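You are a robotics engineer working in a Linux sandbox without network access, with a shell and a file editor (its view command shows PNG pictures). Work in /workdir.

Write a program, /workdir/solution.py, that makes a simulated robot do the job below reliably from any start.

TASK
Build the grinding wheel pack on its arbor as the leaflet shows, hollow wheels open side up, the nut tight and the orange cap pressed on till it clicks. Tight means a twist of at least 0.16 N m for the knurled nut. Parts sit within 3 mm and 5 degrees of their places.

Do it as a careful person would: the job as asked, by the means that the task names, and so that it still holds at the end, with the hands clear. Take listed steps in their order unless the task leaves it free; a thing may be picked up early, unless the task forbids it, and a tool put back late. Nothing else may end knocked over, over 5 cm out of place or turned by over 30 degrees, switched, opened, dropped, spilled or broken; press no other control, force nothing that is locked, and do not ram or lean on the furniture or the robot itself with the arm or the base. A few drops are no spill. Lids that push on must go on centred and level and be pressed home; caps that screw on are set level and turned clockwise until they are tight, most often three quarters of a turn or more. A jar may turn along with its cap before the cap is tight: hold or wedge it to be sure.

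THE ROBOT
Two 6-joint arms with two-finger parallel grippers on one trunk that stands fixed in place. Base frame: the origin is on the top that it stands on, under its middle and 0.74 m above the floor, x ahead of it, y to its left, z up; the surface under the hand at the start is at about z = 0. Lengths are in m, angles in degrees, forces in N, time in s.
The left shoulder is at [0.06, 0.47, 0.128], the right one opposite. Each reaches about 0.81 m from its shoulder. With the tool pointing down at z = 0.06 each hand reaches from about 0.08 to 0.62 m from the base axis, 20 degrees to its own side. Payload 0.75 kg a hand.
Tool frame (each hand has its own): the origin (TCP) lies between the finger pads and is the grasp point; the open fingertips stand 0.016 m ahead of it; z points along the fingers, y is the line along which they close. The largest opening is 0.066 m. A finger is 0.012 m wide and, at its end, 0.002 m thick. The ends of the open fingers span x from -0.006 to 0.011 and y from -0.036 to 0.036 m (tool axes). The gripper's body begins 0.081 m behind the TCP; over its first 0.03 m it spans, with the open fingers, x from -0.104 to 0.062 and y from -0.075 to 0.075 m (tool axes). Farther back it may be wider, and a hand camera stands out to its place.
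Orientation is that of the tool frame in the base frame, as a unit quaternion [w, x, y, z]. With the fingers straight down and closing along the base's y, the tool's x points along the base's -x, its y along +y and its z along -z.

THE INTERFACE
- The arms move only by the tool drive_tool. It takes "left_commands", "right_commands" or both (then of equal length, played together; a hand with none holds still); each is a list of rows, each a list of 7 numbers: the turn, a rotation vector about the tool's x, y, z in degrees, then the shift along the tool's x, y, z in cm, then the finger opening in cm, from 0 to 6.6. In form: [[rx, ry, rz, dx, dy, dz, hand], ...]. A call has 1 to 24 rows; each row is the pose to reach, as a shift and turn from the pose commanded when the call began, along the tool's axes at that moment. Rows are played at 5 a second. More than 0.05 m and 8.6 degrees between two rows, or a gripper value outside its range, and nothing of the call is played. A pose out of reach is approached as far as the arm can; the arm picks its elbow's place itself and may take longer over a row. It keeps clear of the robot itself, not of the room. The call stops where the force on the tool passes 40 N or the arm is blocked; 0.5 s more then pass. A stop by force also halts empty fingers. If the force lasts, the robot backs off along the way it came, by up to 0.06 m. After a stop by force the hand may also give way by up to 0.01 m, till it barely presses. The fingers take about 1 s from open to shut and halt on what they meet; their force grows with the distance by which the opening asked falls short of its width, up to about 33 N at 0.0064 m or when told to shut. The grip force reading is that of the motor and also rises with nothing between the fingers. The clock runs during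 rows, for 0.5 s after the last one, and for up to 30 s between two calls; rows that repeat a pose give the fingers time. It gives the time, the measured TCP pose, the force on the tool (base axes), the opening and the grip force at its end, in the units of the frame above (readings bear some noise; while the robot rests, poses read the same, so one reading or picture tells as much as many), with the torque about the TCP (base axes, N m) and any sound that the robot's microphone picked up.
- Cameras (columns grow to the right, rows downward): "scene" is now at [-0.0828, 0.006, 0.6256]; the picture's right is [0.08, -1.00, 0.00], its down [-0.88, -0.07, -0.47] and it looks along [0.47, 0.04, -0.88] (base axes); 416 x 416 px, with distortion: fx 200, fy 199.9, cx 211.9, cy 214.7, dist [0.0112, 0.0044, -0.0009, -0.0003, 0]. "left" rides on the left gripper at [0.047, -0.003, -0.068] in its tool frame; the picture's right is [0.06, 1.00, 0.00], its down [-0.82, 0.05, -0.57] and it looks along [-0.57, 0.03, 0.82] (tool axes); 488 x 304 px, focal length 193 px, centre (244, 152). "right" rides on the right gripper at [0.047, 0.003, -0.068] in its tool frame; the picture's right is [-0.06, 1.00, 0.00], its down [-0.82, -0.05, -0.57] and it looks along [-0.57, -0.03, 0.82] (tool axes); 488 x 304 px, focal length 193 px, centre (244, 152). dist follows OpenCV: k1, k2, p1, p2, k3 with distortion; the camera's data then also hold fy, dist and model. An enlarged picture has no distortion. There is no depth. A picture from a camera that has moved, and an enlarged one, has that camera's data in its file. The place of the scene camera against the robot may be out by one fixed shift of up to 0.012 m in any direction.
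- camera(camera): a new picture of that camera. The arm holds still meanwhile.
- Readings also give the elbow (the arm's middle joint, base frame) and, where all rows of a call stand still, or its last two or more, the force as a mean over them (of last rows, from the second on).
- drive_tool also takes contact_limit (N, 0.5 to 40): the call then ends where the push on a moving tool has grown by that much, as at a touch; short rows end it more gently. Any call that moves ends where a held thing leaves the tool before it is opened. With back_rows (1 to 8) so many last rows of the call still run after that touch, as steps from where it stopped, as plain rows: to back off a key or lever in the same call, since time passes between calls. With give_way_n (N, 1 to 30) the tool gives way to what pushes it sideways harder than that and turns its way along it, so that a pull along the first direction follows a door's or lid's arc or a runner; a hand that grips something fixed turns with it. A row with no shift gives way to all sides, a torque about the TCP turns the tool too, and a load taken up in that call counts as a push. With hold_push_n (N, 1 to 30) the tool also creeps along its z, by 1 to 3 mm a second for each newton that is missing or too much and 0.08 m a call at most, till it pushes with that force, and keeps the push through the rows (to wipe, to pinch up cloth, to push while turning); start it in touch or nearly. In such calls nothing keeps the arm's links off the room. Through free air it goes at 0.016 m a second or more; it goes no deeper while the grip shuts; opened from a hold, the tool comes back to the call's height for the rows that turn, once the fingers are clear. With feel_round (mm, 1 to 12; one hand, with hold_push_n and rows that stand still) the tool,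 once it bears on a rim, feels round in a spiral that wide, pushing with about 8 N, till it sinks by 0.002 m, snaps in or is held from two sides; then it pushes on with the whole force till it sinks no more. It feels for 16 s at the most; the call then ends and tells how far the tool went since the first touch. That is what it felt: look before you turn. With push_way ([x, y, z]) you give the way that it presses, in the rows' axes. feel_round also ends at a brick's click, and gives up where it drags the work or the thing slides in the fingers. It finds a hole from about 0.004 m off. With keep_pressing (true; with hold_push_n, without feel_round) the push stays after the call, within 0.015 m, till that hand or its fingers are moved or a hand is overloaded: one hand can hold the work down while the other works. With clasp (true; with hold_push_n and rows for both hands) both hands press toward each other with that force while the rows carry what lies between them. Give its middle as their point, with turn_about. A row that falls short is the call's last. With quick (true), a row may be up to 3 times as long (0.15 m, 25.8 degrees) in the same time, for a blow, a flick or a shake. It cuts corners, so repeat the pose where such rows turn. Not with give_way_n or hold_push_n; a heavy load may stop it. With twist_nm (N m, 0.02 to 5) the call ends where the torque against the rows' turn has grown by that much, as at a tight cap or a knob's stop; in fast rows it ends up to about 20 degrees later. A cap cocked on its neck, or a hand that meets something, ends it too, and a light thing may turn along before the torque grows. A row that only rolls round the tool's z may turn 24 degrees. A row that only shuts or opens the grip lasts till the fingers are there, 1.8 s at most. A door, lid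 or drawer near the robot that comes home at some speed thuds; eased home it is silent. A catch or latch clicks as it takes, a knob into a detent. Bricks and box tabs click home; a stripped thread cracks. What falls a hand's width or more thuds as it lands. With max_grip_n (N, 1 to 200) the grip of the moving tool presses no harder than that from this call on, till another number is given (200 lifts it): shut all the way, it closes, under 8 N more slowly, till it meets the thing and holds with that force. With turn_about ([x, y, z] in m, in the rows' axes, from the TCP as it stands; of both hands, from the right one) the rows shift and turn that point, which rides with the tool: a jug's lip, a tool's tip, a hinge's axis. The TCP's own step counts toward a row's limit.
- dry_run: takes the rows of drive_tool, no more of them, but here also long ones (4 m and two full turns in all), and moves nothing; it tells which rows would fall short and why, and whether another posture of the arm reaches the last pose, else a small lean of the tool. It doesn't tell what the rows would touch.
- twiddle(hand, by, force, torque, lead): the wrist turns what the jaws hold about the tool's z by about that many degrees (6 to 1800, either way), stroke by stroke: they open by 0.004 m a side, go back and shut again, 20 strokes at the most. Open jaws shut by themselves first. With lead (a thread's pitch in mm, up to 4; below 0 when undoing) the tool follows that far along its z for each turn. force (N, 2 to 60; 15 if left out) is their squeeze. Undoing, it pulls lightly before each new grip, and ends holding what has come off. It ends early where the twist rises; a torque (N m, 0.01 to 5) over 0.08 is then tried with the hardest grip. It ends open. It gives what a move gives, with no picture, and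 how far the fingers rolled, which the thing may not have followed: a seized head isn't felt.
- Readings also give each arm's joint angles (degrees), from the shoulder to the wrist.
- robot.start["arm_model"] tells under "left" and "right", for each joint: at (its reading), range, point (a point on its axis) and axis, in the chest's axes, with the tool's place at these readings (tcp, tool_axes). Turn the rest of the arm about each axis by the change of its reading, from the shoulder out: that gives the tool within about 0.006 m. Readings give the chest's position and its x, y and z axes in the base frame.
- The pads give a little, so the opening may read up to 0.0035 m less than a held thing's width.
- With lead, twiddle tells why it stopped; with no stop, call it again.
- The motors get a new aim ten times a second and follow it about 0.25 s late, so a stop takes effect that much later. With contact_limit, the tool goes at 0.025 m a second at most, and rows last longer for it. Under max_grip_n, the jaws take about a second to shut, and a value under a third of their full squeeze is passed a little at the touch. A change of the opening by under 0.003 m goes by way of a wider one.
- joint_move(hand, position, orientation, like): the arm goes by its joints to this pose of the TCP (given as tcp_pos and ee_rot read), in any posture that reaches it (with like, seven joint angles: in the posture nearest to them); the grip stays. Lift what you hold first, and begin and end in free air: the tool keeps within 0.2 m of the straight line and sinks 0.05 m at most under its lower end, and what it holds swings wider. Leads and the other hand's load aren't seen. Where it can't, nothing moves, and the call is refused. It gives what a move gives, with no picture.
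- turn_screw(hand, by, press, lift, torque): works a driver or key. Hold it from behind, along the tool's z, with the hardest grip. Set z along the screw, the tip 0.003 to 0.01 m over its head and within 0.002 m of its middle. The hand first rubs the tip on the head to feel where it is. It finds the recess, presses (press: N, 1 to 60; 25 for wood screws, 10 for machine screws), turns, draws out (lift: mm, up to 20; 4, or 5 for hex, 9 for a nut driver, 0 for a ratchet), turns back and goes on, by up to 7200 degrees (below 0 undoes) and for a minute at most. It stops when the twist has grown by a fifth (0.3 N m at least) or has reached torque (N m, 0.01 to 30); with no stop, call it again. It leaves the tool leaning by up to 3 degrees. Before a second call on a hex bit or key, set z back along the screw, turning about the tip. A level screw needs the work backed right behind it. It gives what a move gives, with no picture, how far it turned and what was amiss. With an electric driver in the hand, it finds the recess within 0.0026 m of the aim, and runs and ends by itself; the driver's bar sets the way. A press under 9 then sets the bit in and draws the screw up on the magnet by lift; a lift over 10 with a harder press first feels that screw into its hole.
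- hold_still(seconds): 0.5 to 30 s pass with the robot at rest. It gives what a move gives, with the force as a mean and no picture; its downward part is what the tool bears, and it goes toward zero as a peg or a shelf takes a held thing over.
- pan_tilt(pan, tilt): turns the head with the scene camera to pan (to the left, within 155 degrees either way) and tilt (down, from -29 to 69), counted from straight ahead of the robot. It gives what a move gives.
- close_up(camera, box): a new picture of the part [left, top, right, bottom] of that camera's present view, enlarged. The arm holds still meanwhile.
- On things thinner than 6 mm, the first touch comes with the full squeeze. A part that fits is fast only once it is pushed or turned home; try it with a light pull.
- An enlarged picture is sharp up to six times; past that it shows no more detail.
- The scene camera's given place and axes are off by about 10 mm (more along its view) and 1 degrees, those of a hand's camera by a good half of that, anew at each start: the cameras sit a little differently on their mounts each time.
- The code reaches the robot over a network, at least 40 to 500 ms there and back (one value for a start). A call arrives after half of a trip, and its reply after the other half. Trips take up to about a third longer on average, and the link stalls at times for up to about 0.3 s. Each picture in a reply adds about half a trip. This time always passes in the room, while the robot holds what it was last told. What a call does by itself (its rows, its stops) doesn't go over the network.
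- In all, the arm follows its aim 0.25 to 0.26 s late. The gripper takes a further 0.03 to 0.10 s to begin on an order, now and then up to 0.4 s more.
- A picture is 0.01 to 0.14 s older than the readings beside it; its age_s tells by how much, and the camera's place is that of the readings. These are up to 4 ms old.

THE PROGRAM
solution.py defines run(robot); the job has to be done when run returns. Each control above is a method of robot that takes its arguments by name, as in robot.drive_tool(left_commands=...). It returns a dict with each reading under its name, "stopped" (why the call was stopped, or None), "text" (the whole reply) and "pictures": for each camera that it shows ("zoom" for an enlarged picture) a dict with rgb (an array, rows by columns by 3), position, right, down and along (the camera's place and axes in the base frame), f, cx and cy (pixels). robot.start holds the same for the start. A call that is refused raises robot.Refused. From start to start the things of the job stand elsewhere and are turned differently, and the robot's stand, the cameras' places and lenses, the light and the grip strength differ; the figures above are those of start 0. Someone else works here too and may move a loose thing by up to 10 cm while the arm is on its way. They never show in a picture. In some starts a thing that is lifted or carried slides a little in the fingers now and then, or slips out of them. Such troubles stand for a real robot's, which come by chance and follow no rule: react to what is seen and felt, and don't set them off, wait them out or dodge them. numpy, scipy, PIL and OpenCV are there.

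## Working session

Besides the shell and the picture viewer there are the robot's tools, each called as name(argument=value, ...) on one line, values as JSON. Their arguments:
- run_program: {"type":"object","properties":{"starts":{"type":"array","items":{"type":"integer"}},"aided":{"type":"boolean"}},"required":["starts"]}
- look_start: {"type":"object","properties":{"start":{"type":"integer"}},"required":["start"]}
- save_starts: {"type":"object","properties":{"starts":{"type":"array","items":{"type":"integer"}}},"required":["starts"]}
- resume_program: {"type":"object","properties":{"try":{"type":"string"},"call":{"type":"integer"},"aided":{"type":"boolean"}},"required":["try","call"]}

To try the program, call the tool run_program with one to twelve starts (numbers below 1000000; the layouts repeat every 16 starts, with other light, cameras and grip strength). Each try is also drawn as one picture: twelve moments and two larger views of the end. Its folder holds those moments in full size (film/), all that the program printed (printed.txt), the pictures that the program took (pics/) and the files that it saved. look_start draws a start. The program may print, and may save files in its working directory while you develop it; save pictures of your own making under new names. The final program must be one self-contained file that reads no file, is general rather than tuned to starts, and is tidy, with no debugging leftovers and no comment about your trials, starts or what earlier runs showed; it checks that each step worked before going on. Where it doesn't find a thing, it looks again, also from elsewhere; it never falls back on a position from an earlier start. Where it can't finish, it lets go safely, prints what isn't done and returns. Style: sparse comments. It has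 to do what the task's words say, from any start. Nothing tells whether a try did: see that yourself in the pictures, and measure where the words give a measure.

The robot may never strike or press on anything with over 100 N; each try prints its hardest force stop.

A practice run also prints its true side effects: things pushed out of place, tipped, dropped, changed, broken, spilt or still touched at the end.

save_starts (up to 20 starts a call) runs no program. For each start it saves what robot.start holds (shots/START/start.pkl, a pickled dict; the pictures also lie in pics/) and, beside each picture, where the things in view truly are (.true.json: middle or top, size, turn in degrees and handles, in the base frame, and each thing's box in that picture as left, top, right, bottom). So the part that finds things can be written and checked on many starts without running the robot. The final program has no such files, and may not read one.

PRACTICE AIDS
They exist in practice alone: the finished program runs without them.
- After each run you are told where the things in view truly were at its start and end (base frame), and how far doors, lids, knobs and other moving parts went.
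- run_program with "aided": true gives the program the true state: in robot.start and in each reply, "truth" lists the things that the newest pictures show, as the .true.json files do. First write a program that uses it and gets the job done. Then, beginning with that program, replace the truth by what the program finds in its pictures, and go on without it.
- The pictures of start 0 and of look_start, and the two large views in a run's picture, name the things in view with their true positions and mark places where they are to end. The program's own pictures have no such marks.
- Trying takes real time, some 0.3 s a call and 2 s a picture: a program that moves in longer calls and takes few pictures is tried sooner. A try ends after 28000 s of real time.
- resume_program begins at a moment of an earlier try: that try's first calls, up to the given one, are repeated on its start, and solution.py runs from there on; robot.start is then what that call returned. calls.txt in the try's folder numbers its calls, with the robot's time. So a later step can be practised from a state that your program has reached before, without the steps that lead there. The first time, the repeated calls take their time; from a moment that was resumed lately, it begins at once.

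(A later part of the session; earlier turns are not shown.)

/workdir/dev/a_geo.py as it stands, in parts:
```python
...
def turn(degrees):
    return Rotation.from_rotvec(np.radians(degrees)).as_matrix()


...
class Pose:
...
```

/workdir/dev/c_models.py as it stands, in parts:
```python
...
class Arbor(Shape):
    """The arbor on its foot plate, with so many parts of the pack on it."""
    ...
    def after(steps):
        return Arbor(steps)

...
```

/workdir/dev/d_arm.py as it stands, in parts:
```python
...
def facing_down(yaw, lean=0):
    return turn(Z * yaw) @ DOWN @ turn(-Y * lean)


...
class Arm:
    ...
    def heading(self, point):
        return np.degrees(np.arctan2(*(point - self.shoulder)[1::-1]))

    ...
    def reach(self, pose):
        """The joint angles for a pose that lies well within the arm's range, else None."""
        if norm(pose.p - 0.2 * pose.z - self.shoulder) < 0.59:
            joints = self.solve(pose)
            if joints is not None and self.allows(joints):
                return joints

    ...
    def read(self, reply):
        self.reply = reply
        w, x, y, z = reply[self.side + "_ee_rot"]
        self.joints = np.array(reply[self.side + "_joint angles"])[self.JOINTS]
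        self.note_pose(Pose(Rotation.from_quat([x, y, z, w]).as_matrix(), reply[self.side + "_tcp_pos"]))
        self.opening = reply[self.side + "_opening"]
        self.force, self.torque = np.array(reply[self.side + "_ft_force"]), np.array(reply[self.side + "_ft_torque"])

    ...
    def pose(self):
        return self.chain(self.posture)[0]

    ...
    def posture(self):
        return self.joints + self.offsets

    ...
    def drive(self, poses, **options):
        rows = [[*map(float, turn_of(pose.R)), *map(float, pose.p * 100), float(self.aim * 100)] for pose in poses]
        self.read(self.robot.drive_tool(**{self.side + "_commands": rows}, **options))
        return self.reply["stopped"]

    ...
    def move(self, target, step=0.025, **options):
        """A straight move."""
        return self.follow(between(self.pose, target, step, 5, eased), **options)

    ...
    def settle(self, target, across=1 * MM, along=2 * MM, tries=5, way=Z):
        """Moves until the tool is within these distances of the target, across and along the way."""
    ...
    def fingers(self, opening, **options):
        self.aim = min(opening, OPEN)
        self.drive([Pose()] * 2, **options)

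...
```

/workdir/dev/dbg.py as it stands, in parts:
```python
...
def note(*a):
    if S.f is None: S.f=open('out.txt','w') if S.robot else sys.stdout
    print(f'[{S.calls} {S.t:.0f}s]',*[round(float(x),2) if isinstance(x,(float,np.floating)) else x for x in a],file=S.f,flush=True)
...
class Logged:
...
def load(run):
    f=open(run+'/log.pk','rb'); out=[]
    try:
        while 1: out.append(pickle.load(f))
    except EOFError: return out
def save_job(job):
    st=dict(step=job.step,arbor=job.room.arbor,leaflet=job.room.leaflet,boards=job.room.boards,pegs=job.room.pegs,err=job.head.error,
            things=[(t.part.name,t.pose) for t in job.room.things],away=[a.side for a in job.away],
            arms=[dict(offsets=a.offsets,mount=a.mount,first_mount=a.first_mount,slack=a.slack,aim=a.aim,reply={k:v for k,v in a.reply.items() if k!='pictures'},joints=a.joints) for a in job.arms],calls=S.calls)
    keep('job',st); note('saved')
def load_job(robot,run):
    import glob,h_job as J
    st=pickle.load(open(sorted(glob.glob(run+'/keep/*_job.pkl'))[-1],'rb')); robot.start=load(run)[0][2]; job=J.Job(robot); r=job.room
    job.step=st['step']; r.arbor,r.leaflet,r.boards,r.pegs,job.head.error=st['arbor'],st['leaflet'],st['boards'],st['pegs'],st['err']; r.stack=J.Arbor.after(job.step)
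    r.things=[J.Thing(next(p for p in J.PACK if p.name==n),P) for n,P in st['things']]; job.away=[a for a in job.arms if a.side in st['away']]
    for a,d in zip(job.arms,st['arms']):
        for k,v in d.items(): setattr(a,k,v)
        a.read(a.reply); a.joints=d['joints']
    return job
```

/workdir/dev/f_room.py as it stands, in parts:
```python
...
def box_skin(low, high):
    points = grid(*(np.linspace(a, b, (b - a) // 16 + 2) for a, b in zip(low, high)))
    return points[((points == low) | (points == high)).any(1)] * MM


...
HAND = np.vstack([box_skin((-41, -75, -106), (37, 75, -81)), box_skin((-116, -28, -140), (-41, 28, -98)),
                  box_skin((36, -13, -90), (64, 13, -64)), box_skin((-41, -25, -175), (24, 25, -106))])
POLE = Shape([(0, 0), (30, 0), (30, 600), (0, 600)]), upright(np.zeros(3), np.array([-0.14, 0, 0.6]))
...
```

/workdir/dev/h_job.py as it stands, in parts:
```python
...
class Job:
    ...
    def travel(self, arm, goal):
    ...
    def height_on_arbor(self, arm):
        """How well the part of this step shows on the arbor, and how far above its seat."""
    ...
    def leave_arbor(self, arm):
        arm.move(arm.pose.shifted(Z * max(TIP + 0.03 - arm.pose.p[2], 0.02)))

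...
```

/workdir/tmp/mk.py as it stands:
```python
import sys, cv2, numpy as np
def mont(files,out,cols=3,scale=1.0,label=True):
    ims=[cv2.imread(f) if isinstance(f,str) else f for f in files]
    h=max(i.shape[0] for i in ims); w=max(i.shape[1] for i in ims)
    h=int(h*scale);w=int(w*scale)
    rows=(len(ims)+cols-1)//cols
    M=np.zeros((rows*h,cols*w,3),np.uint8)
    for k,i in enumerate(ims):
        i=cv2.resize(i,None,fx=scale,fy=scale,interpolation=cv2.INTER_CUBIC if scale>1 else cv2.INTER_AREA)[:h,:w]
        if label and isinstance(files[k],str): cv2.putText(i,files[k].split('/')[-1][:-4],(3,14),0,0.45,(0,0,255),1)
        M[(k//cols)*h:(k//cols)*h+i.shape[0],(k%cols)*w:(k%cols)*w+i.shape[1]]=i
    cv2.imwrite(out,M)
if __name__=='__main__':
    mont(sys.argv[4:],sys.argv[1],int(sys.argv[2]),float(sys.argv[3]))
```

```bash
cd /workdir; grep -v -e settle -e sighting -e calibrated -e found runs/017_start6/out.txt | cut -c1-170
```

```text
[2 3s] mount left [-1.3 -6.7 -2.2] [ 0.3 -0.2  0.2] 0.92
[4 5s] mount right [1.2 5.5 4.9] [-0.5  0.  -0.2] 0.89
[6 5s] scene arbor 0.58 [249.8  40.8   6.5] [-0.9  0.9  0.4]
[23 42s] leaflet [473.5  17.6   0.3] 0.82 boards [array([236.1, 270.3,   0. ]), array([ 200.8, -168.3,    0. ])] 11
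[35 42s] STEP 0 back flange
[35 42s]   grasp 7.6 right lean 13.23 15.0 [ 80.9  13.8 113.1 -16.   48.4  76.8]
[37 62s]   inspect back flange 0.5 rival 0.11 [-3.2  0.9  4.3] 0.66
[37 62s]   grasp 4.69 right lean 14.98 15.0 [ 82.4  13.4 113.8 -18.4  48.2  77.9]
[39 63s]   track 0.43 [ 0.9  0.4 -2.1] 0.34
[42 66s]   track 0.41 [ 0.3 -0.   0.6] 0.19
[43 67s]   at grip [ 0.8 -0.4 -0.1] [0.4 1.2 2.9]
[44 68s]   shut 40.0 [3.3 0.8 7.9]
[47 70s]   in hand 0.43 [ 3.1 -0.1  8.2] 0.27 free 0.48 [3.3 0.2 8.2] 1.22 was [3.3 0.  7.9] 40.0
[49 74s]   in hand 0.45 [ 3.5 -0.1  7.7] 0.27 free 0.5 [3.3 0.1 8.3] 1.69 was [ 3.1 -0.1  8.2] 40.0
[49 74s]   arbor offset [ 0.  -0.3 -0. ] (np.float64(0.5950497053262966), np.float32(0.44110274))
[50 75s]   over tip [-0.4  0.4 -2.2] [-3.7 -8.4 -3. ]
[51 77s]   lowered False 154.0 154.35 [0.9 0.3] [ 3.6 12.6  1.6] 40.0
[52 78s]   lowered False 140.0 142.04 [ 0.9 -1.9] [4.3 9.6 2.1] 40.0
[53 84s]   lowered True 120.0 114.66 [ 0.2 -0.2] [ 0.6 -1.7  2.7] 40.0
[54 86s]   lowered False 79.87 83.26 [0.3 0. ] [ 0.3 -0.6  9.8] 40.0
[55 86s]   lowered False 79.87 83.26 [0.3 0. ] [-0.9 -6.9 10.1] 40.0
[56 87s]   lowered False 79.87 83.26 [0.2 0.1] [ 0.  -3.5 13.8] 40.0
[59 90s]   on arbor 0.41 [ 0.3  0.1 -1.5] 0.03 at seat 0.41
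[59 90s] STEP 1 flat wheel
[59 90s]   grasp 4.8 left lean 0.85 0.0 [ 64.    4.2 126.2  -1.   50.   -7.8]
[62 101s]   inspect flat wheel 0.64 rival 0 [-3.9 -0.4  4.7] 0.92
[62 101s]   grasp 2.71 left lean 0.03 0.0 [ 64.1   3.3 126.6  -0.   50.2 -12.9]
[64 103s]   track 0.64 [-0.5  0.  -1.2] 0.16
[67 105s]   track 0.63 [-0.1  0.1  0.5] 0.06
[69 107s]   at grip [ 0.  -0.4 -0.6] [ 2.5 -5.  -1.9]
[70 108s]   shut 52.7 [2.9 1.  8.8]
[73 110s]   in hand 0.68 [ 3.6 -0.   8.9] 0.41 free 0.68 [ 3.5 -0.   9. ] 0.62 was [2.9 0.  8.8] 52.7
[75 114s]   in hand 0.61 [ 3.6 -0.   9. ] 0.05 free 0.61 [ 3.6 -0.   9. ] 0.07 was [ 3.6 -0.   8.9] 52.7
[75 114s]   arbor offset [-0.3  0.2 -0. ] (np.float64(0.6771583111205401), np.float32(0.79140866))
[77 116s]   over tip [ 0.5  0.8 -0.4] [ 0.6 -0.6 -3.7]
[78 118s]   lowered False 154.0 154.94 [-0.2 -0.6] [-0.7  0.9  0.6] 52.7
[79 120s]   lowered False 140.0 139.89 [0.1 0.4] [0.  0.  1.1] 52.7
[80 124s]   lowered True 120.0 117.6 [-0.4  1.4] [-0.5  0.4  0.4] 52.7
[81 126s]   lowered False 79.93 82.69 [-0.6  0.8] [-1.8  2.2  9. ] 52.7
[82 126s]   lowered False 79.93 82.69 [-0.6  0.8] [-3.8  3.3 11.1] 52.7
[83 127s]   lowered False 79.93 82.68 [ 0.1 -0.2] [-3.   3.6 14.6] 52.4
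[86 130s]   on arbor 0.44 [-0.4  0.1 -0.2] 0.09 at seat 0.44
[86 130s] STEP 2 short spacer
[86 130s]   grasp 5.58 left lean 1.05 0.0 [ 27.   -4.5 137.2  -1.4  47.3  70. ]
[89 139s]   inspect short spacer 0.59 rival 0.42 [-8.6 -3.4  5.4] 0.84
[89 139s]   grasp 5.28 left lean 0.02 0.0 [ 27.9  -6.7 137.7   0.1  49.   65.2]
[91 141s]   track 0.62 [-0.1 -0.1 -2.6] 0.39
[94 144s]   track 0.54 [ 0.1  0.6 -0. ] 0.19
[95 144s]   at grip [ 0.8 -0.   0.4] [ 2.3 -0.4  3. ]
[96 146s]   shut 28.4 [ 3.8 -0.2 12.7]
[99 148s]   in hand 0.51 [ 4.1 -0.1 12.6] 0.61 free 0.52 [ 4.1 -0.  12.5] 1.88 was [ 3.8 -0.  12.7] 28.4
[101 152s]   in hand 0.52 [ 4.3 -0.  12.3] 0.14 free 0.54 [ 4.1 -0.1 12.4] 2.08 was [ 4.1 -0.1 12.6] 28.4
[101 152s]   arbor offset [-0.3 -0.   0. ] (np.float64(0.6708116608563943), np.float32(0.8575175))
[103 153s]   over tip [-1.   0.  -1.4] [ 0.8  0.6 -3.4]
[104 155s]   lowered False 154.0 159.09 [ 0.5 -1.6] [ 2.4 -4.9  2.5] 28.4
[105 156s]   lowered False 154.0 150.41 [ 0.3 -0.4] [ 3.2 -6.9  1.2] 28.4
[106 157s]   lowered False 140.0 139.71 [0.1 0.2] [ 4.1 -8.   1.4] 28.4
[107 161s]   lowered True 120.0 113.85 [0.1 1. ] [0.5 0.1 1.1] 28.4
[108 163s]   lowered False 77.27 80.86 [-0.5  0.9] [-1.2  1.6  3.4] 28.4
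[109 164s]   lowered False 77.27 79.45 [-0.4  0.8] [ 0.8 -0.7 12.2] 28.4
[112 167s]   on arbor 0.43 [ 0.1 -0.2 -0.6] 0.07 at seat 0.38
[112 167s] STEP 3 pointed wheel
[112 167s]   grasp 4.4 left lean 0.55 0.0 [ 41.6   2.5 128.5  -0.6  48.8  12. ]
[114 173s]   inspect pointed wheel 0.65 rival 0.1 [-6.9 -1.6  5.2] 0.8
[114 173s]   grasp 2.0 left lean 0.05 0.0 [ 42.4   1.5 129.    0.   49.6  14.7]
[116 174s]   track 0.61 [-0.3 -0.2 -1.7] 0.17
[119 177s]   track 0.65 [-0.4  0.2  0.7] 0.14
[119 177s]   at grip [ 0.1 -0.6  0.5] [ 1.5 -0.3  2.4]
[120 179s]   shut 54.5 [3.2 0.9 9.3]
[123 181s]   in hand 0.62 [ 3.1 -0.   9.4] 0.22 free 0.63 [ 3.1 -0.   9.5] 0.44 was [3.2 0.  9.3] 54.5
[125 184s]   in hand 0.56 [ 3.2 -0.   9.4] 0.06 free 0.56 [ 3.1 -0.   9.5] 0.22 was [ 3.1 -0.   9.4] 54.5
[125 184s]   arbor offset [-0.4 -0.2  0. ] (np.float64(0.6757975082208072), np.float32(0.8124056))
[127 186s]   over tip [-0.7 -0.5  0.5] [-0.6  0.9 -3.5]
[128 188s]   lowered False 154.0 152.42 [0.5 1.1] [ 3.8 -9.9  1.3] 54.5
[129 189s]   lowered False 140.0 139.71 [-0.6  0. ] [ 1.5 -0.3  1.7] 54.5
[130 193s]   lowered True 120.0 127.94 [0.1 1. ] [-4.   7.3 11.2] 54.5
[131 195s]   lowered True 120.0 111.24 [-0.7  0.7] [-1.3  3.   4.5] 54.5
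[132 197s]   lowered False 79.98 82.22 [-0.5  0.8] [-1.4  3.9 11.7] 54.5
[135 200s]   on arbor 0.47 [-0.3  0.2 -0.1] 0.09 at seat 0.47
[135 200s] STEP 4 long spacer
[135 200s]   grasp 2.43 left lean 0.93 0.0 [43.3 25.8 94.1 -0.4 59.2  6.6]
[137 204s]   inspect long spacer 0.69 rival 0.09 [ 0.8  2.  -5.7] 0.61
[137 204s]   grasp 2.84 left lean 0.02 0.0 [42.9 26.5 93.8 -0.  59.7 -0.2]
[139 206s]   track 0.65 [-0.1 -0.2 -1.6] 0.38
[142 208s]   track 0.55 [-0.4  0.   0.8] 0.34
[142 208s]   at grip [ 0.6 -1.   1.1] [ 0.  -0.9  3.1]
[143 210s]   shut 28.9 [ 3.9 -0.  10.4]
[146 212s]   in hand 0.55 [ 4.  -0.1 10.5] 0.39 free 0.54 [ 3.8 -0.1 10.8] 1.06 was [ 3.9 -0.  10.4] 28.9
[148 215s]   in hand 0.46 [ 4.  -0.1 10.7] 0.3 free 0.46 [ 3.7 -0.2 10.9] 1.48 was [ 4.  -0.1 10.5] 28.9
[148 215s]   arbor offset [-0.1  0.3  0. ] (np.float64(0.5977854755204739), np.float32(0.8747975))
[150 217s]   over tip [-0.5  0.2 -0.2] [-3.7  7.9 -3.6]
[151 218s]   lowered False 154.0 153.05 [ 0.2 -0.9] [  4.6 -10.    0.9] 28.9
[152 219s]   lowered False 140.0 140.63 [-0.4  0.6] [ 4.2 -9.7  0.6] 28.9
[153 224s]   lowered True 120.0 118.21 [-0.2  0.7] [-2.5  3.9  1.2] 28.9
[154 226s]   lowered False 82.84 84.99 [-0.5  0.3] [-2.4  3.1  4.6] 28.9
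[157 229s]   on arbor 0.21 [ 0.1 -0.   0.2] 0.14 at seat 0.21
[157 229s] STEP 5 dish wheel
[157 229s]   grasp 2.53 left lean 1.15 0.0 [ 27.7  18.3 105.8   1.4  56.2  31.1]
[159 233s]   inspect dish wheel 0.73 rival 0 [ 0.2  3.3 -6.6] 1.01
[159 233s]   grasp 2.47 left lean 0.02 0.0 [ 27.9  18.5 106.7   0.   54.8  27.4]
[161 235s]   track 0.7 [-0.3 -0.1 -0.9] 0.24
[164 238s]   track 0.67 [0.1 0.1 0.2] 0.37
[165 239s]   at grip [-0.6 -0.7  0.5] [ 0.3 -0.1  2.2]
[166 240s]   shut 54.3 [ 2.2  0.6 13.9]
[169 242s]   in hand 0.64 [ 2.3  0.  13.8] 0.53 free 0.64 [ 2.2  0.  14. ] 0.96 was [ 2.2  0.  13.9] 54.3
[171 245s]   in hand 0.59 [ 2.3  0.1 13.9] 0.1 free 0.59 [ 2.2  0.  14. ] 0.14 was [ 2.3  0.  13.8] 54.3
[171 245s]   arbor offset [-0.3  0.2  0. ] (np.float64(0.5724880620962624), np.float32(0.82546544))
[173 247s]   over tip [-0.7  0.7  1.5] [ 0.1  0.4 -3.9]
[174 249s]   lowered False 154.0 155.87 [-0.7 -1.6] [ 3.9 -8.5  1.3] 54.3
[175 251s]   lowered False 140.0 138.47 [-1.1  1.2] [-0.1 -0.1  1.8] 54.3
[176 254s]   lowered True 120.0 117.14 [-0.4  0.5] [ 0.3 -0.9  1.6] 54.3
[177 256s]   lowered False 101.99 101.87 [-0.5  0.7] [ 1.4 -1.2  5.8] 54.3
[180 258s]   on arbor 0.58 [-0.4 -0.2 -0.4] 0.08 at seat 0.58
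[180 258s] STEP 6 short spacer
[183 269s]   inspect short spacer 0.52 rival 0.48 [-5.2  1.2  4.5] 2.19
[183 269s]   grasp 7.21 right lean 14.99 15.0 [ 56.9   2.6 127.8   6.1  35.3 -18.4]
[185 272s]   inspect short spacer 0.59 rival 0.44 [ 0.3  1.2 -2.9] 1.34
[185 272s]   grasp 6.49 right lean 14.98 15.0 [ 55.5   3.  127.4  10.1  36.4 -31.2]
[187 274s]   track 0.57 [ 0.1  1.3 -2. ] 0.16
[190 277s]   track 0.58 [-0.3  0.3  0.1] 0.16
[193 279s]   at grip [-2.  -2.9 -1. ] [1.4 1.6 2.1]
[194 280s]   shut 28.1 [-2.  -0.8 12.6]
[197 282s]   in hand 0.51 [-0.9  0.  12.7] 0.46 free 0.55 [-0.7  0.1 12.6] 1.58 was [-2.  -0.  12.6] 28.1
[199 286s]   in hand 0.38 [-0.5 -0.  12.2] 0.22 free 0.44 [-0.3  0.1 11.7] 1.65 was [-0.9  0.  12.7] 28.1
[199 286s]   arbor offset [-0.3 -0.9 -0. ] (np.float64(0.57845810732176), np.float32(0.53690636))
[200 287s]   over tip [ 1.1 -0.1 -1.5] [ 4.  10.8  2.9]
[201 289s]   lowered False 154.0 153.25 [ 0.1 -0.3] [ 3.9 10.5  1.6] 28.1
[202 290s]   lowered False 140.0 137.51 [-0.6  0.9] [1.2 0.9 2.4] 28.1
[203 296s]   lowered True 120.0 118.8 [-0.5  0. ] [-0.7  2.   1.8] 28.1
[206 298s]   on arbor 0.4 [-0.3 -0.5 -2. ] 0.23 at seat 0.38
[206 298s] STEP 7 cup wheel
[206 298s]   grasp 3.45 left lean 0.35 0.0 [55.7 46.5 55.8  0.4 77.7 72.9]
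[209 308s]   inspect cup wheel 0.74 rival 0 [ 1.1 -0.5 -2.2] 0.62
[209 308s]   grasp 3.67 left lean 0.04 0.0 [55.8 47.  55.3  0.  77.7 70.4]
[211 310s]   track 0.8 [-0.7  0.2  0.3] 0.19
[215 314s]   track 0.75 [0.1 0.1 0.1] 0.24
[216 315s]   at grip [1.1 0.1 0.1] [ 1.5 -0.6  3. ]
[217 316s]   shut 54.5 [ 3.5 -0.5 13.5]
[220 318s]   in hand 0.7 [ 3.7 -0.  13.5] 0.54 free 0.7 [ 3.7 -0.  13.6] 0.65 was [ 3.5 -0.  13.5] 54.5
[222 323s]   in hand 0.63 [ 3.8 -0.  13.5] 0.14 free 0.63 [ 3.7 -0.  13.7] 0.21 was [ 3.7 -0.  13.5] 54.5
[222 323s]   arbor offset [-0.2 -0.2  0. ] (np.float64(0.6711275616560901), np.float32(0.8436586))
[224 325s]   over tip [-0.1  0.9 -0.3] [-1.3  2.5 -0.2]
[225 326s]   lowered False 154.0 155.42 [ 0.6 -0.8] [  3.7 -10.2   1.6] 54.5
[226 328s]   lowered False 140.0 140.5 [0.1 0. ] [-0.7 -0.8  1.3] 54.5
[227 332s]   lowered True 120.04 120.74 [0.4 0.6] [-0.3 -0.6  8.1] 54.5
[230 334s]   on arbor 0.65 [-0.6  0.3 -0.7] 0.21 at seat 0.65
[230 334s] STEP 8 clamp collar
[230 334s]   grasp 5.65 left lean 1.13 0.0 [ 54.3  -8.2 141.2  -0.   45.9 -76.5]
[232 340s]   inspect clamp collar 0.43 rival 0.29 [-5.4 -1.5  3.8] 3.64
[232 340s]   grasp 3.35 left lean 0.01 0.0 [ 55.1  -7.9 140.3  -0.1  47.6 -44. ]
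[234 343s]   inspect clamp collar 0.36 rival 0.18 [-0.7 -0.7 -3.3] 1.48
[234 343s]   grasp 2.29 left lean 0.01 0.0 [ 55.1  -8.  140.4  -0.1  47.6 -39.2]
[236 345s]   track 0.49 [-0.6 -1.1 -2.9] 0.17
[239 347s]   track 0.44 [-0.1  0.6  0.7] 0.16
[242 350s]   at grip [ 0.6 -2.   0.3] [-1.8  3.5 -0.9]
[243 351s]   shut 31.9 [ 5.7 -1.   9.3]
[246 353s]   in hand 0.55 [ 6.1 -0.2  9.5] 0.27 free 0.56 [ 6.1 -0.2  9.6] 1.53 was [ 5.7 -0.   9.3] 31.9
[248 357s]   in hand 0.44 [ 6.5 -0.1  9.1] 0.21 free 0.44 [ 6.7 -0.1  8.7] 0.64 was [ 6.1 -0.2  9.5] 31.9
[248 357s]   arbor offset [-0.7  0.1 -0. ] (np.float64(0.6830308062649317), np.float32(0.88045216))
[250 359s]   over tip [ 0.3  0.6 -0.5] [ 0.  -0.3 -3.1]
[251 360s]   lowered False 154.0 157.19 [ 0.6 -1. ] [ 3.8 -7.   1.1] 31.9
[252 361s]   lowered False 154.0 150.15 [-0.8  0.9] [-0.6 -1.   0.5] 31.9
[253 362s]   lowered False 143.38 144.41 [ 0.1 -0.9] [-0.3 -0.7  2.5] 31.9
[256 364s]   on arbor 0.32 [-0.1 -0.1 -1.9] 0.07 at seat 0.32
[256 364s] saved
[256 364s] STEP 9 knurled nut
[256 364s]   grasp 3.63 right lean 13.94 15.0 [  70.     2.4  130.9   16.6   52.5 -117.5]
[260 379s]   inspect knurled nut 0.51 rival 0.28 [ -3.7  -2.5 -13. ] 5.96
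[260 379s]   grasp 9.87 right lean 20.81 15.0 [  65.     1.7  135.    27.6   49.4 -120.5]
[262 382s]   inspect knurled nut 0.43 rival 0.29 [-0.4 -0.2 -0.2] 4.78
[262 382s]   grasp 10.3 right lean 19.28 15.0 [  67.9    5.5  129.2   20.1   56.7 -124.8]
[264 386s]   inspect knurled nut 0.45 rival 0.3 [ 1.3 -1.1  1.9] 2.95
[264 386s]   grasp 8.1 right lean 17.62 15.0 [  68.7    5.   129.6   18.5   55.8 -126.8]
[266 388s]   track 0.32 [1.2 0.3 1.7] 1.05
[268 390s]   track 0.27 [-0.  -0.3  0.7] 0.11
[270 391s]   at grip [-0.2  0.8  1.1] [ 2.3  3.8 -1.3]
[271 392s]   shut 28.6 [ 6.4  0.3 16.3]
[274 394s]   in hand 0.37 [ 7.8  0.5 16.1] 0.38 free 0.46 [ 8.2  0.2 15.2] 1.58 was [ 6.4  0.  16.3] 28.6
[277 401s]   in hand 0.33 [ 8.7 -0.1 14.6] 0.34 free 0.41 [ 8.9  0.2 14.4] 0.77 was [ 8.2  0.2 15.2] 28.6
[277 401s]   arbor offset [-0.5 -0.6 -0. ] (np.float64(0.5286071498777416), np.float32(0.5378))
[278 402s]   over tip [0.6 0.4 0.3] [ 3.  11.4  2.5]
[279 407s]   lowered True 154.0 156.23 [ 0.6 -0.5] [3.1 8.9 2.1] 28.6
[280 413s]   lowered True 140.0 145.63 [1.7 0. ] [-1.4 -5.8  8.9] 28.4
[281 416s]   lowered True 140.0 145.66 [2. 0.] [ 0.6 -0.4  4.5] 28.4
[282 418s]   lowered True 140.0 145.56 [1.6 0.4] [2.6 5.8 6.9] 28.4
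[283 422s]    stopped stopped in row 8 (right hand): the force on the tool changed by as much as was asked; the 
[283 422s]   lowered True 137.6 145.44 [1.8 0. ] [1.5 4.1 1.5] 28.4
[284 425s]   lowered True 137.6 145.54 [2.5 1.3] [-0.2  1.3  3.4] 28.6
[285 427s]    stopped stopped in row 4 (right hand): the force on the tool changed by as much as was asked; the 
[285 427s]   lowered True 137.6 145.78 [1.7 5.1] [-0.8 -1.  -2.1] 27.8
[288 429s]   on arbor 0.55 [ 0.1 -0.1  8.1] 0.98 at seat 0.06
[288 429s] saved
```

View /workdir/runs/017_start6/film.png

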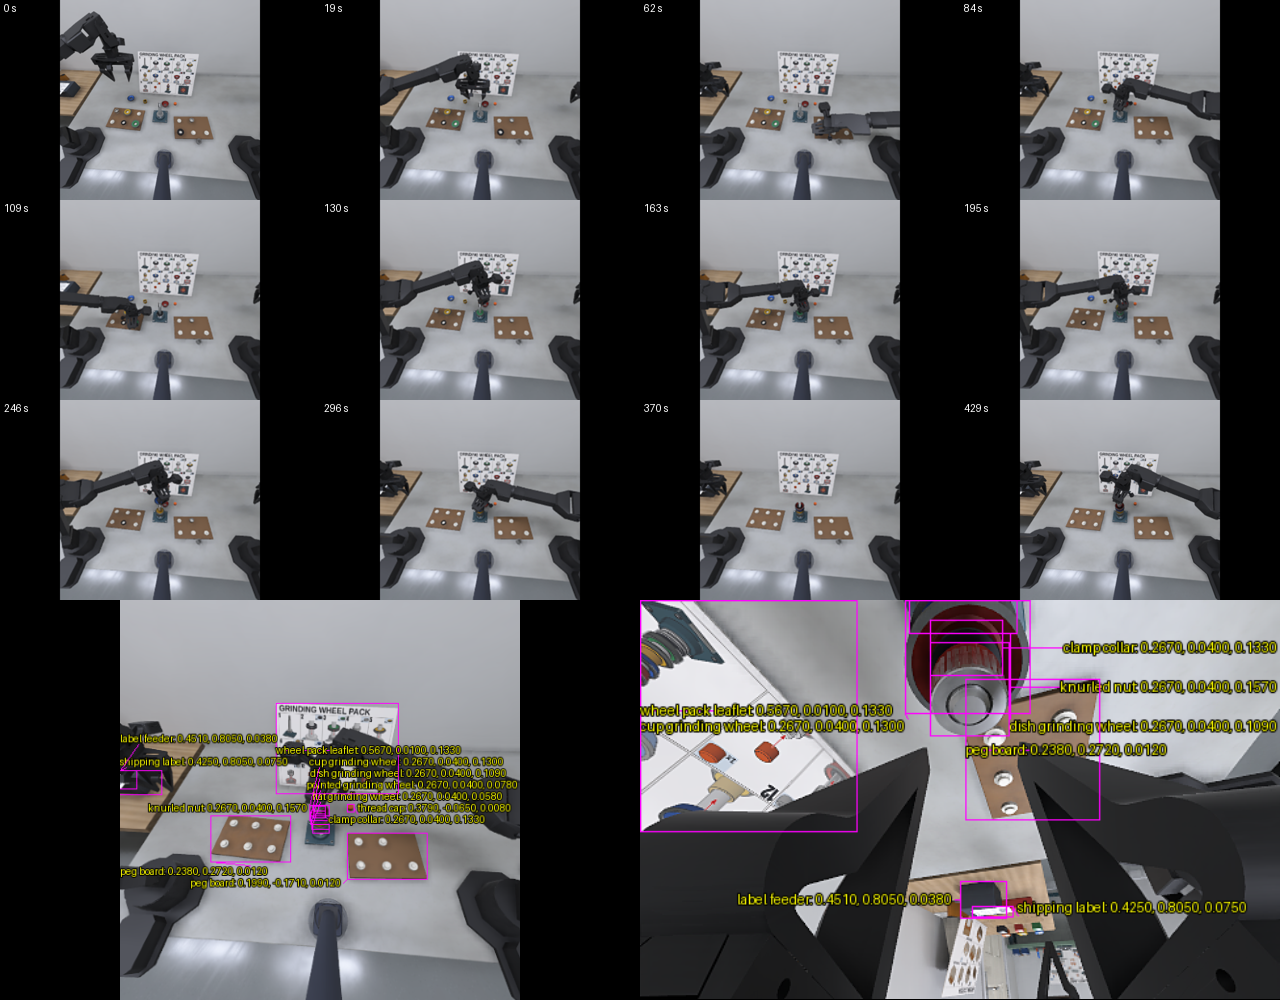

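```bash
cd /workdir
python3 - <<'E'
s=open('dev/f_room.py').read()
s=s.replace("box_skin((36, -13, -90), (64, 13, -64)), box_skin((-41, -25, -175), (24, 25, -106))])","box_skin((36, -13, -90), (64, 13, -64)), box_skin((-41, -25, -175), (24, 25, -106)),\n                  box_skin((-24, -24, -81), (24, 24, -71))])")
open('dev/f_room.py','w').write(s)
E
tail -3 runs/017_start6/calls.txt; ls runs/017_start6/keep
cat > solution.py <<'E'
import sys; sys.path.insert(0,'/workdir/dev')
from h_job import *
from dbg import Logged, save_job, load_job
def run(robot):
    job=load_job(Logged(robot),'/workdir/runs/017_start6'); room=job.room; room.stack=Arbor.after(9)
    arm=min(job.arms,key=lambda a:norm(a.shoulder-room.arbor.p))
    head=arm.heading(room.arbor.p)
    def tool(z,roll): return Pose(facing_down(head)@turn(Z*roll),room.arbor(Z*z))
    arm.aim=0.042
    job.travel(arm,arm.reach(tool(0.205,-140))); note(arm.posture)
    job.step=9; note(job.height_on_arbor(arm))
    arm.move(tool(0.166,-140),0.01); arm.settle(tool(0.166,-140)); note(arm.pose.p/MM,arm.posture)
    save_job(job)
    for stroke in range(8):
        arm.fingers(0); note('shut',arm.opening/MM,arm.force,arm.torque*10,(arm.pose.p-room.arbor.p)/MM)
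        for part in range(4):
            st=arm.drive([Pose(turn(Z*18*i)) for i in range(1,5)],twist_nm=0.25)
            note('  turn',arm.posture[5],arm.opening/MM,arm.force,arm.torque*10,(arm.pose.p-room.arbor.p)/MM,st,arm.reply.get('heard'))
            if st: break
        if st: 
            note(arm.reply['text'])
            for k in range(6):
                st=arm.drive([Pose(turn(Z*2*i)) for i in range(1,4)]); note('  more',arm.posture[5],arm.opening/MM,arm.force,arm.torque*10,st,arm.reply.get('heard'))
                if abs(arm.torque[2])>0.45: break
            arm.fingers(0.04); break
        arm.fingers(0.04)
        arm.drive([Pose(turn(-Z*24*i)) for i in range(1,13)])
        z=0.166-0.0012*(stroke+1)
        arm.settle(tool(z,-140),1.2*MM,1.5*MM,2); note('back',(arm.pose.p-room.arbor.p)/MM,arm.posture[5])
        note(job.height_on_arbor(arm))
    job.leave_arbor(arm); note(job.height_on_arbor(arm)); save_job(job)
E
```

```text
286 427.9 s drive_tool
287 428.8 s drive_tool
288 428.9 s close_up
0256_job.pkl
0288_job.pkl
```

resume_program(try="017_start6", call=288)

```text
start 6: the program ran to its end; ended at 540 s after 82 calls; force stops 0; side effects: none; picture: runs/018_start6/film.png
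truly, at the start (base frame, m): back flange middle [0.157, -0.093, 0.023], turned -87.0 degrees; flat grinding wheel middle [0.194, 0.194, 0.023], turned -93.0 degrees; short spacer middle [0.283, 0.349, 0.023], turned -93.0 degrees; pointed grinding wheel middle [0.279, 0.269, 0.023], turned -93.0 degrees; long spacer middle [0.386, 0.165, 0.01], turned -102.0 degrees; dish grinding wheel middle [0.411, 0.281, 0.007], turned 148.0 degrees; short spacer middle [0.24, -0.169, 0.023], turned -87.0 degrees; cup grinding wheel middle [0.367, 0.01, 0.01], turned 89.0 degrees; clamp collar middle [0.199, 0.274, 0.023], turned -93.0 degrees; knurled nut middle [0.111, -0.2, 0.01], turned 12.0 degrees; thread cap middle [0.379, -0.065, 0.008], turned -60.0 degrees; peg board middle [0.239, 0.272, 0.012], turned -93.0 degrees; work shorts middle [0.139, -0.702, 0.032], its own corners (two of the hem, then the upper outer ends) [[0.095, -0.694, 0.001], [0.105, -0.807, 0.001], [0.214, -0.816, 0.006], [0.235, -0.695, 0.002]], the middle of its top edge [0.172, -0.777, 0.001], 19% lying open; wheel pack leaflet middle [0.567, 0.01, 0.133], turned -93.0 degrees; peg board middle [0.2, -0.171, 0.012], turned -87.0 degrees
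truly, at the end (base frame, m): flat grinding wheel middle [0.267, 0.04, 0.058], turned -78.0 degrees; short spacer middle [0.267, 0.04, 0.068], turned 161.0 degrees; pointed grinding wheel middle [0.267, 0.04, 0.078], turned -128.0 degrees; long spacer middle [0.267, 0.04, 0.093], turned -122.0 degrees; dish grinding wheel middle [0.267, 0.04, 0.109], turned 83.0 degrees; short spacer middle [0.267, 0.04, 0.115], turned -101.0 degrees; cup grinding wheel middle [0.267, 0.04, 0.13], turned 19.0 degrees; clamp collar middle [0.267, 0.04, 0.133], turned -60.0 degrees; knurled nut middle [0.267, 0.04, 0.148], turned -121.0 degrees; thread cap middle [0.379, -0.065, 0.008], turned -60.0 degrees; peg board middle [0.199, -0.171, 0.012], turned -87.0 degrees; peg board middle [0.238, 0.272, 0.012], turned -93.0 degrees; wheel pack leaflet middle [0.567, 0.01, 0.133], turned -93.0 degrees; work shorts middle [0.139, -0.702, 0.032], its own corners (two of the hem, then the upper outer ends) [[0.095, -0.694, 0.001], [0.105, -0.807, 0.001], [0.214, -0.816, 0.006], [0.235, -0.695, 0.002]], the middle of its top edge [0.172, -0.777, 0.001], 19% lying open
```

```bash
cd /workdir; grep -v -e settle runs/018_start6/out.txt | grep -v "(np.float" | cut -c1-220; python3 tmp/mk.py tmp/m.png 3 0.5 runs/018_start6/dbg/*seated*
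```

```text
[3 440s] [ 64.1  25.3  59.3  -0.3  95.8 139.9]
[4 440s]   on arbor 0.58 [-0.6 -0.2  9.4] 0.3 at seat 0.05
[5 442s] [269.2  42.  165.4] [ 64.   23.8  68.7  -0.   87.1 140.5]
[5 442s] saved
[6 443s] shut 28.1 [ 3.6 -8.   0.4] [ 0.9 -0.4 -0.7] [ -0.5   0.7 164.9]
[7 444s]   turn 69.3 28.1 [ 1.3 -5.9 -0.9] [2.6 1.2 1. ] [ -0.4   0.6 164.7] None None
[8 446s]   turn -2.85 28.1 [ 0.4 -4.2  0. ] [ 1.8 -0.3  1. ] [ -0.5   0.5 164.4] None None
[9 447s]   turn -74.48 28.1 [ 1.  -4.9 -0.2] [1.4 1.  0.7] [ -0.5   0.3 164. ] None None
[10 449s]   turn -147.14 28.1 [ 1.1 -5.5 -0.1] [2.6 0.  1. ] [ -0.5   0.5 163.7] None None
[13 454s] back [ -0.1  -0.7 165.2] 140.65
[14 454s]   on arbor 0.46 [-0.5  0.3  7.6] 0.87 at seat 0.03
[15 455s] shut 29.2 [-3.5  8.4 -0.1] [-2.2  0.1 -0.8] [ -0.8  -1.1 165.2]
[16 456s]   turn 69.34 29.2 [-3.4 10.2  0.4] [-1.9 -1.2  0.7] [ -1.9  -0.1 164.7] None None
[17 458s]   turn -2.66 28.9 [-3.6  9.5 -0.2] [ 0.8 -2.2  1.2] [ -1.1   1.5 164.7] None None
[18 459s]   turn -74.53 29.2 [-2.5  7.9  0.2] [-0.9 -1.5  0.7] [  0.8   1.1 164.4] None None
[19 460s]   turn -146.48 28.9 [-0.3  2.1  2.4] [ 3.1 -1.2  0.9] [  0.7  -0.3 164.2] None None
[22 465s] back [ -0.7  -0.2 163.9] 140.79
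[23 465s]   on arbor 0.43 [-0.8  0.2  6.4] 0.23 at seat 0.08
[24 467s] shut 28.6 [ 4.  -7.7  0.1] [ 1.4 -1.1 -0.5] [ -0.6   0.  163.8]
[25 468s]   turn 69.6 28.6 [ 2.7 -8.4  0.7] [1.9 0.5 1.2] [ -1.1   0.5 163.7] None None
[26 469s]   turn -2.3 28.4 [ 0.  -1.8  0.2] [-0.1  0.6  1.3] [ -0.7   1.1 163.3] None None
[27 471s]   turn -74.49 28.4 [ 0.3 -3.4 -0.3] [1.5 1.8 1.1] [  0.3   1.1 163.2] None None
[28 472s]   turn -146.2 28.4 [-0.4 -2.9 -2.2] [1.  0.5 1. ] [  0.3   0.2 163. ] None None
[32 478s] back [  1.   -0.9 160.6] 140.15
[33 478s]   on arbor 0.43 [-0.7  0.2  5.3] 0.31 at seat 0.08
[34 479s] shut 28.9 [ 3.1 -9.1  1.8] [1.9 2.3 0.4] [ -0.5  -0.1 160.7]
[35 480s]   turn 68.69 28.9 [ 3.3 -7.9  0.8] [3.7 0.3 1. ] [ -0.7   0.2 160.4] None None
[36 482s]   turn -3.25 28.9 [ 2.2 -5.7  1.1] [ 1.8 -1.4  1. ] [ -0.5   0.6 160.1] None None
[37 483s]   turn -75.31 28.9 [ 2.1 -8.6 -0.3] [2.3 0.7 1.4] [ -0.2   0.6 159.8] None None
[38 485s]   turn -147.19 28.9 [ 3.1 -9.8 -0.2] [ 3.1 -0.6  0.8] [ -0.1   0.2 159.5] None None
[41 489s] back [  0.1  -1.  161.3] 140.68
[42 489s]   on arbor 0.42 [-1.   0.2  3.7] 0.83 at seat 0.21
[43 491s] shut 28.4 [-2.1  3.7  1. ] [-0.2  0.6 -0.8] [ -1.2  -2.5 161.2]
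[44 492s]   turn 69.5 28.4 [-5.6 13.  -0.2] [-3.5 -1.9  0.9] [ -3.4  -0.  160.7] None None
[45 494s]   turn -2.45 28.4 [-3.5  7.8  3.3] [3.6 0.3 1.1] [ -1.4   2.9 160.3] None None
[46 495s]   turn -74.15 28.4 [-0.5  3.3  4.9] [ 1.4 -1.3  0.8] [  1.6   1.8 160. ] None None
[47 496s]   turn -146.26 28.4 [-1.3  4.2 -0.5] [ 1.9 -0.5  1. ] [  1.8  -1.  159.5] None None
[50 501s] back [  0.3   0.8 160.7] 140.32
[51 501s]   on arbor 0.45 [-0.9  0.2  2.7] 0.23 at seat 0.43
[52 503s] shut 28.9 [ 1.8 -5.9  0.3] [ 1.  -0.3  0.8] [ -0.2   1.  160.5]
[53 504s]   turn 68.69 28.9 [ 2.5 -5.6 -0.4] [3.6 0.5 1.3] [  0.1   0.7 160.5] None None
[54 505s]   turn -3.46 28.9 [ 0.8 -5.3  1.2] [-0.2  0.7  1. ] [ -0.3   0.2 160.5] None None
[55 507s]   turn -75.54 28.9 [ 1.6 -6.   0.7] [2.  1.8 1.3] [ -0.7   0.4 160.4] None None
[56 508s]   turn -147.51 28.9 [ 0.2 -3.4  0.5] [1.7 0.3 0.8] [ -0.7   0.8 159.8] None None
[59 513s] back [ -0.9  -0.7 158.7] 140.73
[60 513s]   on arbor 0.4 [-1.   0.2  1.2] 0.22 at seat 0.4
[61 514s] shut 28.9 [-3.7  7.6 -0.2] [-1.7  0.  -1. ] [ -1.   -0.9 158.4]
[62 516s]   turn 70.18 28.6 [-4.2  6.6  3.7] [-2.7 -0.6  1.1] [ -2.1   0.2 158.1] None None
[63 517s]   turn -2.3 28.6 [-5.2 12.3 -0.1] [ 0.6 -1.3  0.9] [ -0.9   1.9 157.7] None None
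[64 518s]   turn -74.41 28.4 [-3.8 12.8  1. ] [-2.  -3.4  0.5] [  1.1   1.  157.6] None None
[65 520s]   turn -145.95 28.4 [-2.5  4.1 -0.3] [ 1.1 -0.7  0.7] [  0.9  -0.8 157.3] None None
[69 526s] back [ -0.    0.8 157.1] 139.61
[70 526s]   on arbor 0.41 [-0.8  0.2  0.1] 0.41 at seat 0.41
[71 527s] shut 28.9 [-3.3  5.9 -0.8] [-1.8 -2.6  0.5] [ -0.1   0.7 157.6]
[72 528s]   turn 68.28 28.9 [-4.2  7.3 -0.2] [ 2.2 -1.4  0.7] [  0.2   0.3 157.3] None None
[73 530s]   turn -3.38 28.9 [-5.2  6.1  0.2] [ 1.4 -3.7  2.5] [ -0.3  -0.2 157.3] None None
[74 532s]   turn -74.63 28.6 [-1.9 -1.6  4.1] [1.6 0.  6.3] [ -2.9  -1.8 157.1] None None
[75 533s]   turn -147.05 28.9 [-1.2  1.6 -0.4] [1.1 0.6 2.2] [  2.2  -1.  156.7] None None
[79 539s] back [ -1.1   0.9 156.1] 140.16
[80 539s]   on arbor 0.42 [-0.8  0.3 -0.4] 0.42 at seat 0.4
[82 540s]   on arbor 0.52 [-0.7 -0.3  0.5] 0.58 at seat 0.5
[82 540s] saved
```

```bash
cd /workdir; head -3 runs/018_start6/calls.txt; tail -14 runs/018_start6/calls.txt; ls runs/018_start6/keep
```

```text
1 2.8 s drive_tool
2 2.8 s close_up
3 4.9 s drive_tool
357 525.7 s drive_tool
358 525.8 s close_up
359 527.0 s drive_tool
360 528.4 s drive_tool
361 529.8 s drive_tool
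362 531.5 s drive_tool
363 532.9 s drive_tool
364 534.0 s drive_tool
365 537.0 s drive_tool
366 537.8 s drive_tool
367 538.7 s drive_tool
368 538.7 s close_up
369 539.8 s drive_tool
370 539.9 s close_up
0005_job.pkl
0082_job.pkl
```

View /workdir/tmp/m.png

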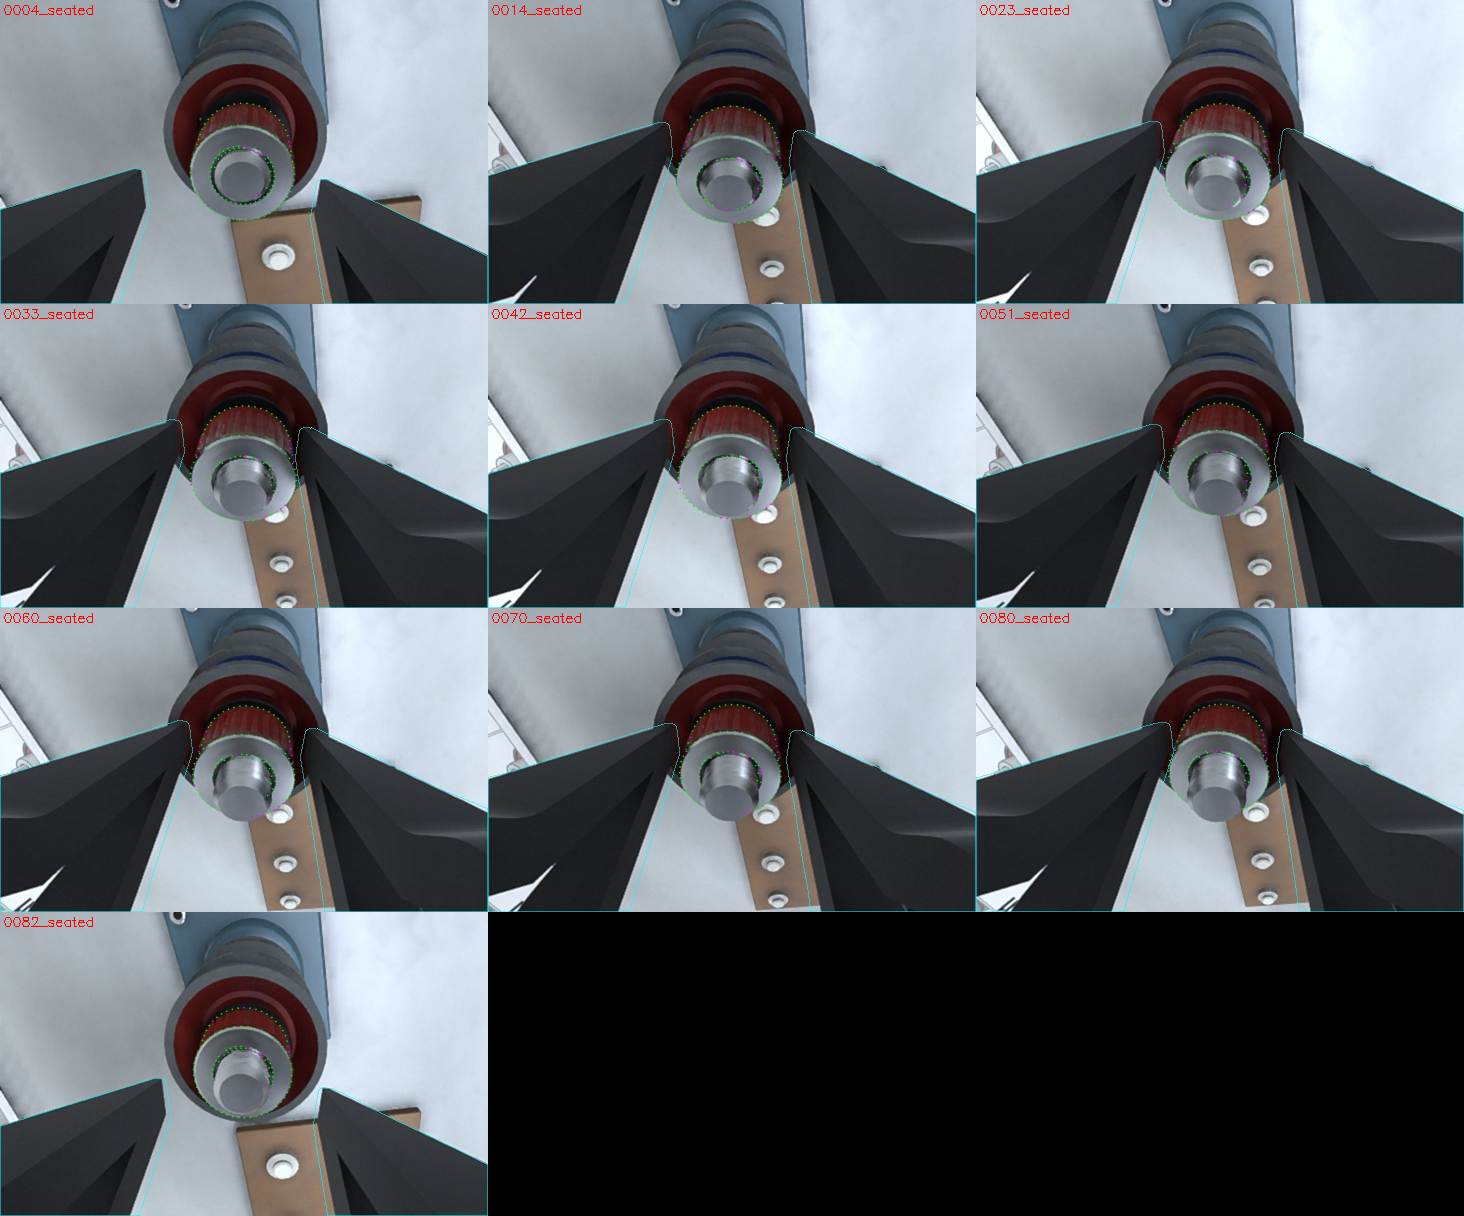

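```bash
cd /workdir
python3 - <<'E'
s=open('dev/dbg.py').read()
s=s.replace("def load_job(robot,run):","def load_job(robot,run,first=None,which=-1):")
s=s.replace("sorted(glob.glob(run+'/keep/*_job.pkl'))[-1],'rb')); robot.start=load(run)[0][2]","sorted(glob.glob(run+'/keep/*_job.pkl'))[which],'rb')); now=robot.start; robot.start=load(first or run)[0][2]")
s=s.replace("a.read(a.reply); a.joints=d['joints']","a.read(now)")
open('dev/dbg.py','w').write(s)
E
cat > solution.py <<'E'
import sys; sys.path.insert(0,'/workdir/dev')
from h_job import *
from dbg import Logged, save_job, load_job
def run(robot):
    job=load_job(Logged(robot),'/workdir/runs/018_start6','/workdir/runs/017_start6'); room=job.room; room.stack=Arbor.after(9)
    arm=min(job.arms,key=lambda a:norm(a.shoulder-room.arbor.p))
    def st(tag,s=None): note(tag,arm.posture[5],arm.opening/MM,arm.reply['left_finger_force'],arm.force,arm.torque*10,(s or '')[:80],arm.reply.get('heard'))
    arm.fingers(0); st('shut')
    s=arm.drive([Pose(turn(Z*20*i)) for i in range(1,6)],twist_nm=0.1); st('fast',s)
    for k in range(22):
        s=arm.drive([Pose(turn(Z*4))]); st(' step',s)
        if arm.torque[2]>0.5: break
    for k in range(14):
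        s=arm.drive([Pose(turn(-Z*3))]); st(' undo',s)
    s=arm.drive([Pose(turn(-Z*20*i)) for i in range(1,4)]); st('back',s)
    for lim,stp in((0.1,20),(0.1,8),(0.2,20),(0.2,8),(0.2,4)):
        s=arm.drive([Pose(turn(Z*stp*i)) for i in range(1,min(25,200//stp))],twist_nm=lim); st(f'tw {lim} {stp}',s); note(arm.reply['text'][-300:] if stp==4 else '')
        s=arm.drive([Pose(turn(-Z*20*i)) for i in range(1,5)]); st('back',s)
E
```

```text
(no output)
```

resume_program(try="018_start6", call=358)

```text
start 6: the program ran to its end; ended at 586 s after 49 calls; force stops 0; side effects: wp nut is still touched; picture: runs/019_start6/film.png
truly, at the start (base frame, m): back flange middle [0.157, -0.093, 0.023], turned -87.0 degrees; flat grinding wheel middle [0.194, 0.194, 0.023], turned -93.0 degrees; short spacer middle [0.283, 0.349, 0.023], turned -93.0 degrees; pointed grinding wheel middle [0.279, 0.269, 0.023], turned -93.0 degrees; long spacer middle [0.386, 0.165, 0.01], turned -102.0 degrees; dish grinding wheel middle [0.411, 0.281, 0.007], turned 148.0 degrees; short spacer middle [0.24, -0.169, 0.023], turned -87.0 degrees; cup grinding wheel middle [0.367, 0.01, 0.01], turned 89.0 degrees; clamp collar middle [0.199, 0.274, 0.023], turned -93.0 degrees; knurled nut middle [0.111, -0.2, 0.01], turned 12.0 degrees; thread cap middle [0.379, -0.065, 0.008], turned -60.0 degrees; peg board middle [0.239, 0.272, 0.012], turned -93.0 degrees; work shorts middle [0.139, -0.702, 0.032], its own corners (two of the hem, then the upper outer ends) [[0.095, -0.694, 0.001], [0.105, -0.807, 0.001], [0.214, -0.816, 0.006], [0.235, -0.695, 0.002]], the middle of its top edge [0.172, -0.777, 0.001], 19% lying open; wheel pack leaflet middle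 [0.567, 0.01, 0.133], turned -93.0 degrees; peg board middle [0.2, -0.171, 0.012], turned -87.0 degrees
truly, at the end (base frame, m): flat grinding wheel middle [0.267, 0.04, 0.058], turned -78.0 degrees; pointed grinding wheel middle [0.267, 0.04, 0.078], turned -128.0 degrees; dish grinding wheel middle [0.267, 0.04, 0.109], turned 83.0 degrees; cup grinding wheel middle [0.267, 0.04, 0.13], turned 19.0 degrees; clamp collar middle [0.267, 0.04, 0.133], turned -60.0 degrees; knurled nut middle [0.267, 0.04, 0.148], turned -31.0 degrees; thread cap middle [0.379, -0.065, 0.008], turned -60.0 degrees; peg board middle [0.199, -0.171, 0.012], turned -87.0 degrees; peg board middle [0.238, 0.272, 0.012], turned -93.0 degrees; wheel pack leaflet middle [0.567, 0.01, 0.133], turned -93.0 degrees; work shorts middle [0.139, -0.702, 0.032], its own corners (two of the hem, then the upper outer ends) [[0.095, -0.694, 0.001], [0.105, -0.807, 0.001], [0.214, -0.816, 0.006], [0.235, -0.695, 0.002]], the middle of its top edge [0.172, -0.777, 0.001], 19% lying open
```

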